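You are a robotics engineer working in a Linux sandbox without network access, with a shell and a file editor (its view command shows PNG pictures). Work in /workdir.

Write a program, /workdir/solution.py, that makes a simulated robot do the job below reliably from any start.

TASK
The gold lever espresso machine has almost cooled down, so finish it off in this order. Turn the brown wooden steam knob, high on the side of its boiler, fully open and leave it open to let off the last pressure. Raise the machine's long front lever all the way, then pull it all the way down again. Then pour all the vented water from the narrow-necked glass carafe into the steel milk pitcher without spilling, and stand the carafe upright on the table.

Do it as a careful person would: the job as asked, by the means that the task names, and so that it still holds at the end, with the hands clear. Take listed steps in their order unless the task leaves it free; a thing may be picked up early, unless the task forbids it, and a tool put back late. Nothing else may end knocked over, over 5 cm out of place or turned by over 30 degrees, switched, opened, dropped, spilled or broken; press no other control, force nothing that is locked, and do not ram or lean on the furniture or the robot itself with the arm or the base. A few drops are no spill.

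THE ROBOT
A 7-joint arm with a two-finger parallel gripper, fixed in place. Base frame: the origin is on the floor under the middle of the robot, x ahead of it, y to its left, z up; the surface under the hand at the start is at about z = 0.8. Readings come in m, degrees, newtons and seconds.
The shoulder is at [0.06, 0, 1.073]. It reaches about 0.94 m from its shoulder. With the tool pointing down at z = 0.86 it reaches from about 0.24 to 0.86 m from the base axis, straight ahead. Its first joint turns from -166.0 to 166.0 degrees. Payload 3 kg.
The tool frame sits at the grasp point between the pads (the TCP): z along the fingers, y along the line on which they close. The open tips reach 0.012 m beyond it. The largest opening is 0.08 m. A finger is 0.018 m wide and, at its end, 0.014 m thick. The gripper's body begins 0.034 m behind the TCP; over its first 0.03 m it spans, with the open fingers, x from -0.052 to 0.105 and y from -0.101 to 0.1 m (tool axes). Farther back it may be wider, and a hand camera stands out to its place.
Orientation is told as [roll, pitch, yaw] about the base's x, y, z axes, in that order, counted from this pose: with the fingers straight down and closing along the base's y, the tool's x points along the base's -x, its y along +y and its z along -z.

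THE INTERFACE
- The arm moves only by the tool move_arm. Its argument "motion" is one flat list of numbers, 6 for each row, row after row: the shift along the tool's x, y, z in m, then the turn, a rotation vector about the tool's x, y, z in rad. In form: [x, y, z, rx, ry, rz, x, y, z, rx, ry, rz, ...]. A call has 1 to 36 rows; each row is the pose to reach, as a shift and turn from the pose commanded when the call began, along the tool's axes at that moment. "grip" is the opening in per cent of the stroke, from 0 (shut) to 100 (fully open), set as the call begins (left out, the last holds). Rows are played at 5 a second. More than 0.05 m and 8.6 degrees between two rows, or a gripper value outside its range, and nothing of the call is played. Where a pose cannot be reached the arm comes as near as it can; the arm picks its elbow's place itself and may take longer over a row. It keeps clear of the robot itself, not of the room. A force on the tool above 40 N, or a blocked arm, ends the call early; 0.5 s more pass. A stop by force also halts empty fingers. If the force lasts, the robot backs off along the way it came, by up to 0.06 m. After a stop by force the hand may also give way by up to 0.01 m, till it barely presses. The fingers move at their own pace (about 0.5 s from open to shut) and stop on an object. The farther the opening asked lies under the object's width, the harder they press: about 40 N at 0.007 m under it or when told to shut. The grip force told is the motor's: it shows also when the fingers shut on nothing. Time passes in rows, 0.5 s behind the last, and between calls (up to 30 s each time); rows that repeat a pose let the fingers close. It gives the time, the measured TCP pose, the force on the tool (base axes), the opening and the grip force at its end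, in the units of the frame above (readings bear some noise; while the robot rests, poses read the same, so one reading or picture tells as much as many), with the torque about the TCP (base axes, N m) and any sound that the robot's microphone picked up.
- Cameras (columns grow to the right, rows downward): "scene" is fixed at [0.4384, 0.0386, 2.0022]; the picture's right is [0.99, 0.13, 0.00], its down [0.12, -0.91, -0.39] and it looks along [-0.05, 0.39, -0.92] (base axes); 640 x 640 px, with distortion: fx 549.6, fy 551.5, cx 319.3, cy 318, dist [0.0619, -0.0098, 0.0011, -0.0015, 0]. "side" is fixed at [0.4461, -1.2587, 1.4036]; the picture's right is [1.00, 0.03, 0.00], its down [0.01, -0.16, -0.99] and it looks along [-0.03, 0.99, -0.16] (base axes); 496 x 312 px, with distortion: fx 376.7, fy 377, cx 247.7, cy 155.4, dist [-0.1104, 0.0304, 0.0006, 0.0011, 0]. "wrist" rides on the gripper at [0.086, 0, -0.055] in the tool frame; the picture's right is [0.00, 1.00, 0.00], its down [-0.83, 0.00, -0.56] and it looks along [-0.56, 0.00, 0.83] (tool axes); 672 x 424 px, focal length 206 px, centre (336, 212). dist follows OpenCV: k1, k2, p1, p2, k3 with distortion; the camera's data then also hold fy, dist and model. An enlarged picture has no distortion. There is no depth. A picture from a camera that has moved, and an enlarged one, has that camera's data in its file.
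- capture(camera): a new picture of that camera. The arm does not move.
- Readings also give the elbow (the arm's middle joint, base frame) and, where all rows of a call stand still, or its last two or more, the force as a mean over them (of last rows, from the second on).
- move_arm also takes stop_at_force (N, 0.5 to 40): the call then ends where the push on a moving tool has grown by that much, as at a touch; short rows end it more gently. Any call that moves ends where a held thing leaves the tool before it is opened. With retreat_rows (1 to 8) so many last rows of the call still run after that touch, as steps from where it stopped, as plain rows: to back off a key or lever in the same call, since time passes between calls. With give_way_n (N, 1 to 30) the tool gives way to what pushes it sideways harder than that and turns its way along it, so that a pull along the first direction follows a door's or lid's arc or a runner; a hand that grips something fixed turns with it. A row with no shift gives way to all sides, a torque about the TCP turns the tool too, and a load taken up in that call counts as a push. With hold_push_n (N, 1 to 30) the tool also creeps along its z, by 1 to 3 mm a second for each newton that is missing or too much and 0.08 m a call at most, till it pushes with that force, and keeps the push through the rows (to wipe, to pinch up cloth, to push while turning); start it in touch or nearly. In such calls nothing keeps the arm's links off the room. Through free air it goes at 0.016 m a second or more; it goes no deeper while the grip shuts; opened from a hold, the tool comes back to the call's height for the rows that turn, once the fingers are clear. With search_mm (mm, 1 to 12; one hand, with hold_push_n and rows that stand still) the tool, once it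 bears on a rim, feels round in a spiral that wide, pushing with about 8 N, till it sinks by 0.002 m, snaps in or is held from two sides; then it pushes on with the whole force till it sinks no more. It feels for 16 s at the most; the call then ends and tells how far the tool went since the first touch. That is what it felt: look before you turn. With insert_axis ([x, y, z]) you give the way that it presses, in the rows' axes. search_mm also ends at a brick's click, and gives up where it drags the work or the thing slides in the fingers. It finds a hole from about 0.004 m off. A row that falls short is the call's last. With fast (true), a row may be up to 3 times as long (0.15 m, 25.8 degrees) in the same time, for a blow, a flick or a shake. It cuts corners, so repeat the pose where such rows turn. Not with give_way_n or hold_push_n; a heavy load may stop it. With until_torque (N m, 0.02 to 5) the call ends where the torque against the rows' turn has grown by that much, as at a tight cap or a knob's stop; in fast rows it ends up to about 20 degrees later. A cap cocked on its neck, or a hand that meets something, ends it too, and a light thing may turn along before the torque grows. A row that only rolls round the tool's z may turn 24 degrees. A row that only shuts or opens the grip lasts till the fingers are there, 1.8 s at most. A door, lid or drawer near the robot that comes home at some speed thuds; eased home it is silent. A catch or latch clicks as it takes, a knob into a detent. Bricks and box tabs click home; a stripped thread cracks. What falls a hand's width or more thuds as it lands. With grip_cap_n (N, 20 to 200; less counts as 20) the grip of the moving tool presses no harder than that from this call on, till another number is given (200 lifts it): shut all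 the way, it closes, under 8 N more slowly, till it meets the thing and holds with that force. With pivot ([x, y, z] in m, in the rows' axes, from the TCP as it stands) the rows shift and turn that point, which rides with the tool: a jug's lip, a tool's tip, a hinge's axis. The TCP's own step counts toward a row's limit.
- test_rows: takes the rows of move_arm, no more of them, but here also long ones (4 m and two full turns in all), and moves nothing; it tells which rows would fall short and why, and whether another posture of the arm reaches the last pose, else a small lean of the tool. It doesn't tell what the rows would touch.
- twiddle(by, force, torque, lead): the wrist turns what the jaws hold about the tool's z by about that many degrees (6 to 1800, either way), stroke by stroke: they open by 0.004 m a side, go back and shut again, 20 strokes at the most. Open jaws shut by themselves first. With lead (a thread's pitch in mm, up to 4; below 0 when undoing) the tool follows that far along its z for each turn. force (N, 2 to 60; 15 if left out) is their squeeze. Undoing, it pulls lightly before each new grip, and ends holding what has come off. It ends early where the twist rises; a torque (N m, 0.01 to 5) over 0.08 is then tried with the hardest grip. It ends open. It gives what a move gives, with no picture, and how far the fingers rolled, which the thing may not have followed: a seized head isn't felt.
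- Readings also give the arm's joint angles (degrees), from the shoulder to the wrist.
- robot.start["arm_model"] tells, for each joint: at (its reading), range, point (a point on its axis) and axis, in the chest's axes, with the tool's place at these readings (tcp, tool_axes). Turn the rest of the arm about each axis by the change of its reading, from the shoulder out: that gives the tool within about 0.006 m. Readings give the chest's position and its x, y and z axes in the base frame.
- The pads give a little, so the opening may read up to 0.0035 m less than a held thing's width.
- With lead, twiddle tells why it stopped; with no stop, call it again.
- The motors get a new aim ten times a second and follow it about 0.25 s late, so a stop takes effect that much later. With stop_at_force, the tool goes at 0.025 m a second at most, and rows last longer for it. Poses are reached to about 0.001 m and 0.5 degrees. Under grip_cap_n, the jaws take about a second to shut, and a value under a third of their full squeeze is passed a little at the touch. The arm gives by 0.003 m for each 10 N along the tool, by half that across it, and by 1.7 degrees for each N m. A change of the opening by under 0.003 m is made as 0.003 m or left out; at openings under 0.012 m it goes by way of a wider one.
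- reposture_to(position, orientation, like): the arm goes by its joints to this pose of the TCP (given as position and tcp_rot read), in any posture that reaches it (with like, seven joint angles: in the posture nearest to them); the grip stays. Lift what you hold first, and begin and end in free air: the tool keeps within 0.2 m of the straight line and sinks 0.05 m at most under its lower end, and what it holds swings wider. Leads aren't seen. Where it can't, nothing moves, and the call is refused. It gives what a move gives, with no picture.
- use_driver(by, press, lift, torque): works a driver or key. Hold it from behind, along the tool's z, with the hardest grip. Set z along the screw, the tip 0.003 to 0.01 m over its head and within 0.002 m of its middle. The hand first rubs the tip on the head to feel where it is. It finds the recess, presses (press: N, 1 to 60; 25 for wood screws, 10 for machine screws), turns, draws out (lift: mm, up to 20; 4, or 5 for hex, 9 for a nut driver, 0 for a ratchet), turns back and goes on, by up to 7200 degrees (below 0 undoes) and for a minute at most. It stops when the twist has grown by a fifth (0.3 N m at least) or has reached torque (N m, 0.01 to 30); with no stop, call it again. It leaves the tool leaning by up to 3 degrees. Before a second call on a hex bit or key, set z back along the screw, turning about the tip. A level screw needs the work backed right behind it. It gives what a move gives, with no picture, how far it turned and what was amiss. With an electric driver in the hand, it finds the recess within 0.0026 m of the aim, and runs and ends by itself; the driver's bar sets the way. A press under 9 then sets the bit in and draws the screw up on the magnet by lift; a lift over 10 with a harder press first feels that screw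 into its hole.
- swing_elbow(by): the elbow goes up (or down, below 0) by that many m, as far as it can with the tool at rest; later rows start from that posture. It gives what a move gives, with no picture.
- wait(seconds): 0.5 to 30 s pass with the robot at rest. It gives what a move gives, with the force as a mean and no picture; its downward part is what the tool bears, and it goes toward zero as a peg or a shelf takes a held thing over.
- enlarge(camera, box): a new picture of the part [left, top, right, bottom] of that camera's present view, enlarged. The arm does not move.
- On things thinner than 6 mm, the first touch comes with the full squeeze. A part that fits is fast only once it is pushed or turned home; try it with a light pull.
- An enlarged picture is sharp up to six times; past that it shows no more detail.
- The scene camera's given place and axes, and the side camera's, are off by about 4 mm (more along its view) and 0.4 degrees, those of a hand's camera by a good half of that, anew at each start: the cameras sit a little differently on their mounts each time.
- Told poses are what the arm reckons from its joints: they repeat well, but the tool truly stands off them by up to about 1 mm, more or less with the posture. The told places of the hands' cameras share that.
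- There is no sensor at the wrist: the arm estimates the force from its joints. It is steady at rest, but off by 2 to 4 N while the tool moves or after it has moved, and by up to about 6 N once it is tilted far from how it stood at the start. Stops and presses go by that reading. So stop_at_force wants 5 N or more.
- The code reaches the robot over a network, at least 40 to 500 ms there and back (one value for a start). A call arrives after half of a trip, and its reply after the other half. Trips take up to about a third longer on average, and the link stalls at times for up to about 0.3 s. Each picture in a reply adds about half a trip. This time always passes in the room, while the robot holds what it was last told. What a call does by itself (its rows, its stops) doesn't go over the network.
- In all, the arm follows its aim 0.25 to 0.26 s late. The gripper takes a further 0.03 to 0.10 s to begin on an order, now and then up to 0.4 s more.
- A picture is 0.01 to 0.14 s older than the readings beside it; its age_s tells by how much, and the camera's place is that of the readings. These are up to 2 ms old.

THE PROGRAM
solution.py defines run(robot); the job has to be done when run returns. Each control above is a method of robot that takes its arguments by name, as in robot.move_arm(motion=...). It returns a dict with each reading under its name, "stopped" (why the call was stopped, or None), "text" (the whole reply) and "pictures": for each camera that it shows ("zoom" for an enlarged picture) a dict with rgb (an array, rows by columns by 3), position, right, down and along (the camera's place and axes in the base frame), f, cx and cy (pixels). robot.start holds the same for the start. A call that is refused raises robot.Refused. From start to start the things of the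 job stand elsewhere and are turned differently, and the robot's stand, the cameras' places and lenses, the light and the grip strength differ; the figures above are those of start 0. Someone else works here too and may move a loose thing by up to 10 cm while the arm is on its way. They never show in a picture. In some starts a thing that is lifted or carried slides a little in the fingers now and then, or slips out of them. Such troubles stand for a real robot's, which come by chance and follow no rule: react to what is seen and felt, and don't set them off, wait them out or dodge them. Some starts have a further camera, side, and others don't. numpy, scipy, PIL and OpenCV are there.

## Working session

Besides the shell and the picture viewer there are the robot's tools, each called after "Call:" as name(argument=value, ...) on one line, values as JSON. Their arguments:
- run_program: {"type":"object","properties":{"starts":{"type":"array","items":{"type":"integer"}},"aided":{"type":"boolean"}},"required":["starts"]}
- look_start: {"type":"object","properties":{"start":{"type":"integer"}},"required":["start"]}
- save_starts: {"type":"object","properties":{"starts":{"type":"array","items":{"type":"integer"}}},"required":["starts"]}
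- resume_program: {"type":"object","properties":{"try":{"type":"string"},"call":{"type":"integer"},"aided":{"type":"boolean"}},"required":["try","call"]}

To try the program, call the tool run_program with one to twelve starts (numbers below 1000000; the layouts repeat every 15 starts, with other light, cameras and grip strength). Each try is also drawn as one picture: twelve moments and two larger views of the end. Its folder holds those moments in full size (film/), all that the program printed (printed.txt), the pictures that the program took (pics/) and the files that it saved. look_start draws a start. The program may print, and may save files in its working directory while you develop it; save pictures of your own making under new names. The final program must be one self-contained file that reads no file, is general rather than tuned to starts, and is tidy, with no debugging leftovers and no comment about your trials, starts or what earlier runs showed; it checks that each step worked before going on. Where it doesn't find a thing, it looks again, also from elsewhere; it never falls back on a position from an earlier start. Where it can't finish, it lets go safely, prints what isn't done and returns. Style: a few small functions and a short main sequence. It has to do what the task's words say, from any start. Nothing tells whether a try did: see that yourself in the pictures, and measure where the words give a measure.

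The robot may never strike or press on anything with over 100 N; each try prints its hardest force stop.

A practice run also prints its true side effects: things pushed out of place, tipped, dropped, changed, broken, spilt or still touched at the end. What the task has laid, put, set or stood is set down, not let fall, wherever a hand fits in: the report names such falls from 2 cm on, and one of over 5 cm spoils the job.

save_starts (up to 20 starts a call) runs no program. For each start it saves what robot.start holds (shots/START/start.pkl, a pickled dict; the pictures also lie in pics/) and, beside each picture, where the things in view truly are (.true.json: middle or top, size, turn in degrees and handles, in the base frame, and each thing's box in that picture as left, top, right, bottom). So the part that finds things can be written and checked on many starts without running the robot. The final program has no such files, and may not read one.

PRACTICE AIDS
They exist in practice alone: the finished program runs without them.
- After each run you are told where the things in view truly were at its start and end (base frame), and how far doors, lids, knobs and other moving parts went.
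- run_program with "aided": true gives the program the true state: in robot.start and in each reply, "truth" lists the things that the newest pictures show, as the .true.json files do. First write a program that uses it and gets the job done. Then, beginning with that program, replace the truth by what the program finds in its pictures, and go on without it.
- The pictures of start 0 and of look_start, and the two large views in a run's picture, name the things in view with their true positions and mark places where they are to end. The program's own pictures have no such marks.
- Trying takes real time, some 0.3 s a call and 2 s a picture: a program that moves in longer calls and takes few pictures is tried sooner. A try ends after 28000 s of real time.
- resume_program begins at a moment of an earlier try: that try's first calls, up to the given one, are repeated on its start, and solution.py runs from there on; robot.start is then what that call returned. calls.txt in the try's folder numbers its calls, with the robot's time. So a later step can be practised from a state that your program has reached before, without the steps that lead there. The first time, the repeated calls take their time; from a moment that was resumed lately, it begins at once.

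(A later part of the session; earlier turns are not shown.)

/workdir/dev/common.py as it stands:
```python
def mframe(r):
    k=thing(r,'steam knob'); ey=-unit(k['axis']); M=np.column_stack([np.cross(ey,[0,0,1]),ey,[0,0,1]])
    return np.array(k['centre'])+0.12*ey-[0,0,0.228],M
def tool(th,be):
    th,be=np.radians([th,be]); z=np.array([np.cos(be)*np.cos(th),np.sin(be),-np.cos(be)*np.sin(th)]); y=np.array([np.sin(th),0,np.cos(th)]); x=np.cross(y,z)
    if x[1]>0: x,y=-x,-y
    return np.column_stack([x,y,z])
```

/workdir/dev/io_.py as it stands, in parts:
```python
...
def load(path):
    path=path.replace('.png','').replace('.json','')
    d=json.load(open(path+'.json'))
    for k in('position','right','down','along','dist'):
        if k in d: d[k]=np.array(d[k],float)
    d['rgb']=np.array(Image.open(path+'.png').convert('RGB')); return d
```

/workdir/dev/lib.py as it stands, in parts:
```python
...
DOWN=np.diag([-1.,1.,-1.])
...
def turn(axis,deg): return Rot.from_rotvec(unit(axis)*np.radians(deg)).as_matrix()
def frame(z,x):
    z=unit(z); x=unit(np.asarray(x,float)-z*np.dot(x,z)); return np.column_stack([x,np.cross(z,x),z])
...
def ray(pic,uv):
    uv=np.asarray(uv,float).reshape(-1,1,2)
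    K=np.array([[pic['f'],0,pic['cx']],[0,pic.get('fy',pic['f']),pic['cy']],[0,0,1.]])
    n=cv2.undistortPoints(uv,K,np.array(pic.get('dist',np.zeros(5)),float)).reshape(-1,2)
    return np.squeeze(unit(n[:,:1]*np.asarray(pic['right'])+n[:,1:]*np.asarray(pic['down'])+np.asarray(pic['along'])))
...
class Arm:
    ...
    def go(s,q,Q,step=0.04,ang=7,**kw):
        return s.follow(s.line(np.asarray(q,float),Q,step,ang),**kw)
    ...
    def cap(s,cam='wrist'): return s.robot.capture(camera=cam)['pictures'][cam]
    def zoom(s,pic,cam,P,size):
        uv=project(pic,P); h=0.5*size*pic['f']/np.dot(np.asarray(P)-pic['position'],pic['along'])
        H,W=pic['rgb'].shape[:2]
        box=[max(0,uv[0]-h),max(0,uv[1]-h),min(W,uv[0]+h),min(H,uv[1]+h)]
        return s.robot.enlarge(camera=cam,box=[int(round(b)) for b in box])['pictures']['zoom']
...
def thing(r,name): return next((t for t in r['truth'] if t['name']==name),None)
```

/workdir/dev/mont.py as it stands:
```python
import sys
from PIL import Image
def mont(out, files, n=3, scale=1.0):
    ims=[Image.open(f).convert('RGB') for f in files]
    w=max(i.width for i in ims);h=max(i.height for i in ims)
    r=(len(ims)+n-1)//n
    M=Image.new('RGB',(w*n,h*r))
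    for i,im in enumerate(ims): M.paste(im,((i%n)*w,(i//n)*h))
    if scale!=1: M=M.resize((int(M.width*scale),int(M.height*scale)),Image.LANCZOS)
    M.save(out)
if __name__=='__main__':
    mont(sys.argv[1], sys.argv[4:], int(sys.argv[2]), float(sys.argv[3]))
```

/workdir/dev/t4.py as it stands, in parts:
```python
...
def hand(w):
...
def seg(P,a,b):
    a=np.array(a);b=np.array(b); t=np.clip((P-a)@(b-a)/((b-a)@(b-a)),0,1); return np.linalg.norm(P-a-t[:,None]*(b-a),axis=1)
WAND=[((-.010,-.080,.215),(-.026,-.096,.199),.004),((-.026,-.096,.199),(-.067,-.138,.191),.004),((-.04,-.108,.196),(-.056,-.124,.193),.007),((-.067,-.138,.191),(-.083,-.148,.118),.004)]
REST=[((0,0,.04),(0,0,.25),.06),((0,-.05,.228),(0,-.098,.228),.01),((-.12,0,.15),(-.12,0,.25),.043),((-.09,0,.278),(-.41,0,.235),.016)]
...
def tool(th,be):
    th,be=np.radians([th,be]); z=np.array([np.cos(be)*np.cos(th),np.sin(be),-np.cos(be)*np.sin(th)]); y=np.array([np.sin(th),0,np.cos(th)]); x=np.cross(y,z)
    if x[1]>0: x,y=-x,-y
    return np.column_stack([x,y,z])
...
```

View /workdir/dev/a.png

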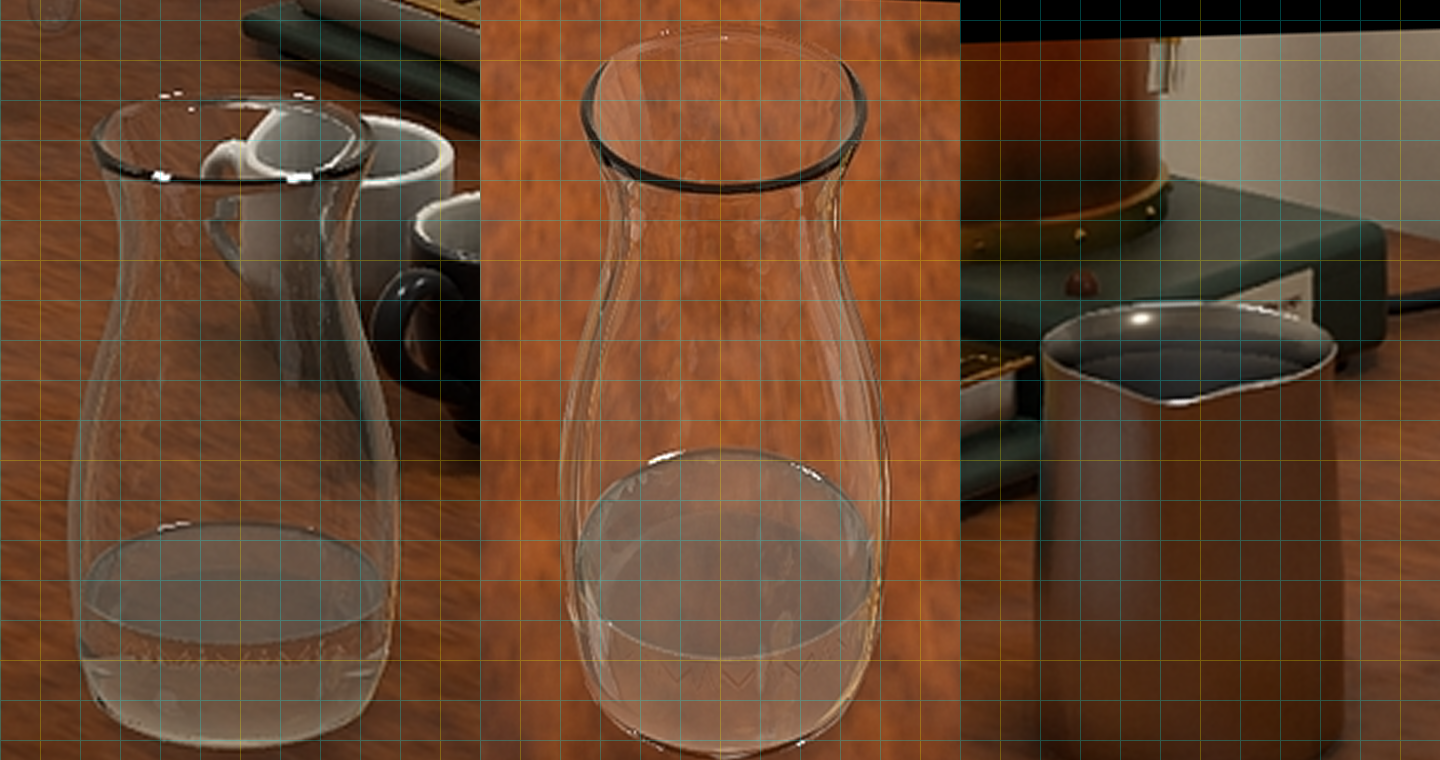

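```bash
cd /workdir; cat > dev/t5.py <<'E'
import sys; sys.path.insert(0,'dev')
from lib import *; from io_ import load
def onz(p,uv,z): d=ray(p,uv); return p['position']+d*(z-p['position'][2])/d[2]
for s,uv in ((0,(68,450)),(4,(502,62)),(7,(517,236)),(13,(460,545)),(14,(236,513))):
    print(s,onz(load(f'shots/{s}/pics/000_scene'),uv,0.75))
sd=load('shots/0/pics/000_side')
for uv in ((103,50),(103,150),(110,260),(150,30)):
    d=ray(sd,uv); print(uv,sd['position']+d*(0.15-sd['position'][1])/d[1])
E
python3 dev/t5.py
cat > dev/e6.py <<'E'
def run(robot):
    a=Arm(robot)
    side=robot.start['pictures']['side']
    B,M=mframe(robot.start)
    P=np.array(thing(robot.start,'milk pitcher')['centre'])
    a.zoom(side,'side',P,0.15)
    r=robot.enlarge(camera='side',box=[0,0,200,312])
    for t in ([-0.35,-0.45,0.03],[-0.3,-0.7,0.03],[-0.4,0.0,0.05]):
        a.zoom(side,'side',B+M@t,0.35)
    a.go(B+M@[-0.5,-0.4,0.4],M@DOWN); a.cap(); a.go(B+M@[-0.5,0,0.4],M@DOWN); a.cap()
    print([(t['name'],np.round(M.T@(np.array(t['centre'])-B),3).tolist(),t.get('size')) for t in a.r['truth'] if 'centre' in t])
E
cat dev/lib.py dev/common.py dev/e6.py > solution.py
```

```text
0 [-0.1411  0.1772  0.75  ]
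4 [-0.1667  0.1704  0.75  ]
7 [-0.1728  0.1823  0.75  ]
13 [-0.1602  0.1795  0.75  ]
14 [-0.1492  0.1901  0.75  ]
(103, 50) [-0.1473  0.15    1.5754]
(103, 150) [-0.1663  0.15    1.1947]
(110, 260) [-0.1699  0.15    0.737 ]
(150, 30) [0.0364 0.15   1.6441]
```

Call:
run_program(starts=[4], aided=true)

```text
start 4: the program ran to its end; ended at 5 s after 9 calls; force stops 0; side effects: none; picture: runs/008_start4/film.png
truly, at the start (base frame, m): steam knob middle [0.95, 0.05, 1.028], turned to 0.0 degrees (shut 0.0, open 120.0); brew lever middle [0.647, 0.17, 1.048], turned to -0.0 degrees (shut 0.0, open 62.0); glass carafe middle [0.431, -0.152, 0.871], turned 87.0 degrees; milk pitcher middle [0.602, 0.024, 0.847], turned -168.0 degrees; wooden table top [0.699, -0.45, 0.8], turned -90.0 degrees
truly, at the end (base frame, m): steam knob middle [0.95, 0.05, 1.028], turned to 0.0 degrees (shut 0.0, open 120.0); brew lever middle [0.647, 0.17, 1.048], turned to -0.0 degrees (shut 0.0, open 62.0); glass carafe middle [0.431, -0.152, 0.871], turned 87.0 degrees; milk pitcher middle [0.602, 0.024, 0.847], turned -168.0 degrees; wooden table top [0.699, -0.45, 0.8], turned -90.0 degrees; espresso cup middle [0.45, 0.05, 0.828], turned 110.0 degrees; measuring jug middle [0.59, 0.33, 0.872], turned -78.0 degrees; piston rod middle [0.832, 0.17, 1.072], slid to -0.0 (shut 0.0, open 0.036); espresso cup middle [0.435, -0.04, 0.828], turned 180.0 degrees; portafilter middle [0.792, 0.218, 0.949], turned 130.0 degrees
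truly, parts that move: steam knob turns from 0 (shut) to 120 (open) degrees: 0 at the start, 0 to 0 on the way, 0 at the end; brew lever turns from 0 (shut) to 62 (open) degrees: -0 at the start, -0 to -0 on the way, -0 at the end; basket box lid turns from 0 (shut) to 150 (open) degrees: -0 at the start, -0 to -0 on the way, -0 at the end; piston rod slides from 0 (shut) to 36 (open) mm: -0 at the start, -0 to -0 on the way, -0 at the end
[('steam knob', [0.0, -0.12, 0.228], None), ('brew lever', [-0.303, 0.0, 0.248], None), ('glass carafe', [-0.519, -0.322, 0.071], [0.083, 0.083, 0.141]), ('milk pitcher', [-0.348, -0.146, 0.047], [0.113, 0.077, 0.095]), ('espresso cup', [-0.5, -0.12, 0.028], [0.084, 0.06, 0.056]), ('measuring jug', [-0.36, 0.16, 0.072], [0.173, 0.12, 0.145]), ('piston rod', [-0.118, 0.0, 0.272], None), ('espresso cup', [-0.515, -0.21, 0.028], [0.084, 0.06, 0.056]), ('portafilter', [-0.158, 0.048, 0.149], [0.182, 0.072, 0.032])]
```

```bash
cd /workdir/runs/008_start4/pics; python3 ../../../dev/mont.py /workdir/dev/a.png 3 1 $(ls *zoom.png) $(ls *wrist.png | tail -1)
```

```text
(no output)
```

View /workdir/dev/a.png

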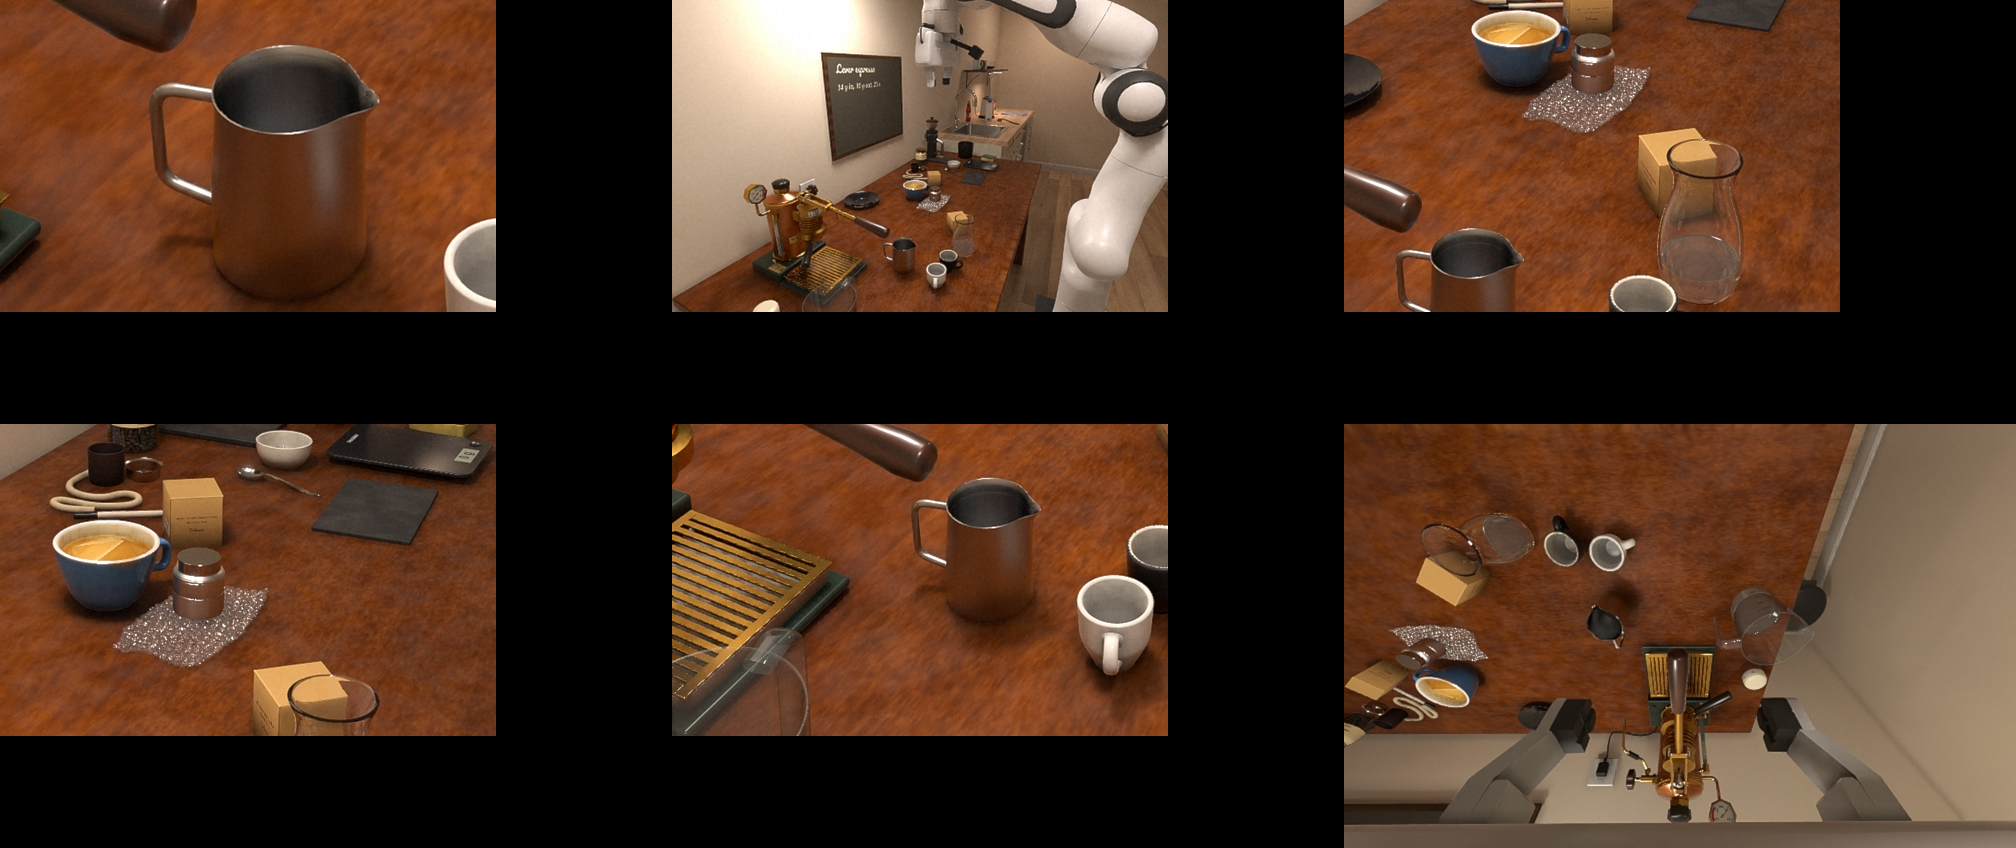

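```bash
cd /workdir; cat > dev/t6.py <<'E'
import sys; sys.path.insert(0,'dev')
from t4 import *
H=hand(0.056)[::3]
zs=np.arange(0,0.141,0.004); rs=np.interp(zs,[0,.01,.025,.044,.065,.085,.1,.114,.128,.14],[.032,.038,.0405,.0413,.039,.034,.03,.0288,.031,.0355])
a=np.radians(np.arange(0,360,10))
C=np.stack([np.outer(rs,np.cos(a)),np.outer(rs,np.sin(a)),np.outer(zs,a*0+1)],-1).reshape(-1,3)
for Rp in (0.048,0.078):
  print('Rp',Rp)
  for psi in (105,90,75,60,45,30,0):
    z=[np.cos(np.radians(psi)),-np.sin(np.radians(psi)),0]; R=frame(z,[0,0,1])
    P=np.vstack([H@R.T+[0,0,.114]-0.002*np.array(z),C])-[0.035,0,0.14]
    row=[]
    for th in (0,30,45,60,70,80,90,100,110,120):
        Q=P@turn([0,1,0],th).T-[0.012,0,0]; m=np.hypot(Q[:,0],Q[:,1])<Rp
        row.append(f'{-Q[m,2].min()*1000:4.0f}/{-Q[:,2].min()*1000:3.0f}')
    print(f'{psi:4d}',*row)
E
python3 dev/t6.py
```

```text
Rp 0.048
 105  140/140   81/120   94/104   96/106   91/104   84/ 99   81/ 92   77/ 89   68/ 86   47/ 80
  90  140/140   73/120   80/ 97   80/ 85   76/ 81   70/ 75   66/ 66   64/ 66   35/ 63   21/ 59
  75  140/140   68/120   33/ 97   25/ 69   20/ 65   15/ 60   11/ 53    8/ 51    4/ 48    1/ 43
  60  140/140   68/120   32/ 97   23/ 68   18/ 47   13/ 41    7/ 34    3/ 33    0/ 30    0/ 27
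  45  140/140   68/120   32/ 97   19/ 68   12/ 47    7/ 26    2/ 11    0/ 10    0/  8    0/  6
  30  140/140   68/120   32/ 97   13/ 68    7/ 47    0/ 26    0/  6    0/  0    0/  0    0/  0
   0  140/140   68/120   32/ 97   13/ 68    7/ 47    0/ 26    0/  6    0/  0    0/  0    0/  0
Rp 0.078
 105  140/140  115/120  101/104  104/106  100/104   94/ 99   90/ 92   87/ 89   81/ 86   72/ 80
  90  140/140  115/120   83/ 97   83/ 85   79/ 81   73/ 75   66/ 66   65/ 66   61/ 63   55/ 59
  75  140/140  115/120   72/ 97   69/ 69   65/ 65   59/ 60   53/ 53   51/ 51   48/ 48   43/ 43
  60  140/140  115/120   72/ 97   42/ 68   27/ 47   25/ 41   24/ 34   20/ 33   16/ 30   13/ 27
  45  140/140  115/120   72/ 97   42/ 68   25/ 47   12/ 26    2/ 11    0/ 10    0/  8    0/  6
  30  140/140  115/120   72/ 97   42/ 68   25/ 47   12/ 26    1/  6    0/  0    0/  0    0/  0
   0  140/140  115/120   72/ 97   42/ 68   25/ 47   12/ 26    1/  6    0/  0    0/  0    0/  0
```

```bash
cd /workdir; cat > dev/t7.py <<'E'
import sys; sys.path.insert(0,'dev')
from t4 import *
H=hand(0.050); H=H[H[:,2]>-0.09]
for be in (8,16,24):
  for off,out in((0.004,0),(0.004,0.004),(0.006,0.002),(0.006,0.005),(0.008,0.004)):
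    row=[]
    for th in (62,56,50,44,40,37,34):
        R=tool(th,be); p=K-R[:,2]*off-[0,out,0]; P=H@R.T+p
        d=[(seg(P,a,b)-r) for a,b,r in WAND+REST]; i=np.argmin([x.min() for x in d]); j=d[i].argmin()
        T=p-K+[0.06+0.908,0.092,1.028]-R[:,2]*0.2073; dd=T-[0.06,0,1.073]; ax=dd@R[:,2]; o=0.7194-np.hypot(ax,np.sqrt(dd@dd-ax*ax)-0.088)
        row.append(f'{th}:{d[i].min()*1000:4.1f}(#{i},z{H[j,2]*1000:3.0f}) r{o*1000:3.0f}')
    print(be,off,out,*row)
E
python3 dev/t7.py
```

```text
8 0.004 0 62: 4.1(#2,z 12) r-22 56: 4.5(#1,z 12) r -6 50: 4.9(#2,z  4) r  8 44: 4.6(#2,z -7) r 19 40: 2.5(#2,z -9) r 25 37: 0.7(#2,z-14) r 29 34:-2.7(#1,z-34) r 31
8 0.004 0.004 62: 5.8(#2,z 12) r-22 56: 6.2(#2,z 10) r -5 50: 6.8(#2,z  4) r  8 44: 6.2(#2,z -9) r 20 40: 3.9(#2,z-14) r 25 37: 1.4(#1,z-34) r 29 34:-2.2(#1,z-34) r 32
8 0.006 0.002 62: 5.5(#2,z 12) r-21 56: 5.3(#2,z 12) r -5 50: 5.7(#2,z  6) r  9 44: 5.8(#2,z  1) r 21 40: 4.2(#2,z -9) r 27 37: 2.3(#2,z-14) r 30 34:-0.3(#1,z-34) r 33
8 0.006 0.005 62: 7.1(#2,z 12) r-21 56: 6.8(#2,z 12) r -4 50: 7.4(#2,z  8) r 10 44: 7.6(#2,z  3) r 21 40: 5.3(#2,z-12) r 27 37: 3.2(#2,z-17) r 31 34: 0.0(#1,z-34) r 33
8 0.008 0.004 62: 7.5(#2,z 12) r-20 56: 6.5(#2,z 12) r -3 50: 6.8(#2,z 10) r 11 44: 6.9(#2,z  4) r 22 40: 5.9(#2,z -9) r 28 37: 3.9(#2,z-14) r 32 34: 1.7(#1,z-34) r 35
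16 0.004 0 62: 4.4(#2,z 12) r-22 56: 4.0(#1,z 12) r -6 50: 4.8(#1,z 10) r  7 44: 5.1(#2,z  1) r 18 40: 2.8(#1,z-34) r 24 37:-0.3(#3,z-34) r 27 34:-3.1(#1,z-34) r 30
16 0.004 0.004 62: 5.8(#2,z 12) r-22 56: 5.7(#2,z 12) r -6 50: 6.6(#2,z  8) r  7 44: 7.2(#2,z  3) r 18 40: 4.0(#1,z-34) r 24 37: 0.7(#1,z-34) r 28 34:-3.1(#1,z-34) r 31
16 0.006 0.002 62: 5.9(#2,z 12) r-21 56: 5.0(#2,z 12) r -5 50: 5.6(#2,z  8) r  8 44: 6.0(#2,z  4) r 20 40: 5.5(#1,z-34) r 26 37: 2.0(#1,z-34) r 29 34:-1.5(#1,z-34) r 32
16 0.006 0.005 62: 7.3(#2,z 12) r-21 56: 6.5(#2,z 12) r -5 50: 7.2(#2,z 10) r  9 44: 7.8(#2,z  4) r 20 40: 6.3(#1,z-34) r 26 37: 2.8(#1,z-34) r 29 34:-0.7(#1,z-34) r 32
16 0.008 0.004 62: 8.0(#2,z 12) r-20 56: 6.5(#2,z 12) r -4 50: 6.6(#2,z 12) r 10 44: 7.2(#2,z  6) r 21 40: 7.3(#2,z-12) r 27 37: 4.6(#1,z-34) r 31 34: 0.9(#1,z-34) r 34
24 0.004 0 62: 5.0(#2,z 12) r-24 56: 3.9(#1,z 12) r -9 50: 4.1(#1,z 12) r  4 44: 5.2(#2,z  3) r 15 40: 2.1(#1,z-34) r 21 37:-1.1(#3,z-34) r 24 34:-3.4(#3,z-34) r 27
24 0.004 0.004 62: 6.1(#2,z 12) r-24 56: 5.4(#2,z 12) r -9 50: 6.2(#2,z 10) r  4 44: 7.2(#2,z  4) r 15 40: 3.6(#1,z-34) r 21 37: 0.5(#3,z-34) r 25 34:-3.0(#1,z-34) r 28
24 0.006 0.002 62: 6.6(#2,z 12) r-24 56: 5.1(#2,z 12) r -8 50: 5.4(#2,z 10) r  5 44: 6.1(#2,z  6) r 16 40: 4.7(#1,z-34) r 22 37: 1.6(#1,z-34) r 26 34:-1.9(#1,z-34) r 29
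24 0.006 0.005 62: 7.8(#2,z 12) r-23 56: 6.5(#2,z 12) r -8 50: 6.7(#2,z 12) r  5 44: 7.8(#2,z  8) r 16 40: 6.0(#1,z-34) r 22 37: 2.8(#1,z-34) r 26 34:-0.7(#1,z-34) r 29
24 0.008 0.004 62: 8.7(#2,z 12) r-23 56: 6.8(#2,z 12) r -7 50: 6.4(#2,z 12) r  6 44: 7.2(#2,z  8) r 17 40: 7.6(#1,z-34) r 24 37: 4.3(#1,z-34) r 27 34: 0.9(#1,z-34) r 31
```

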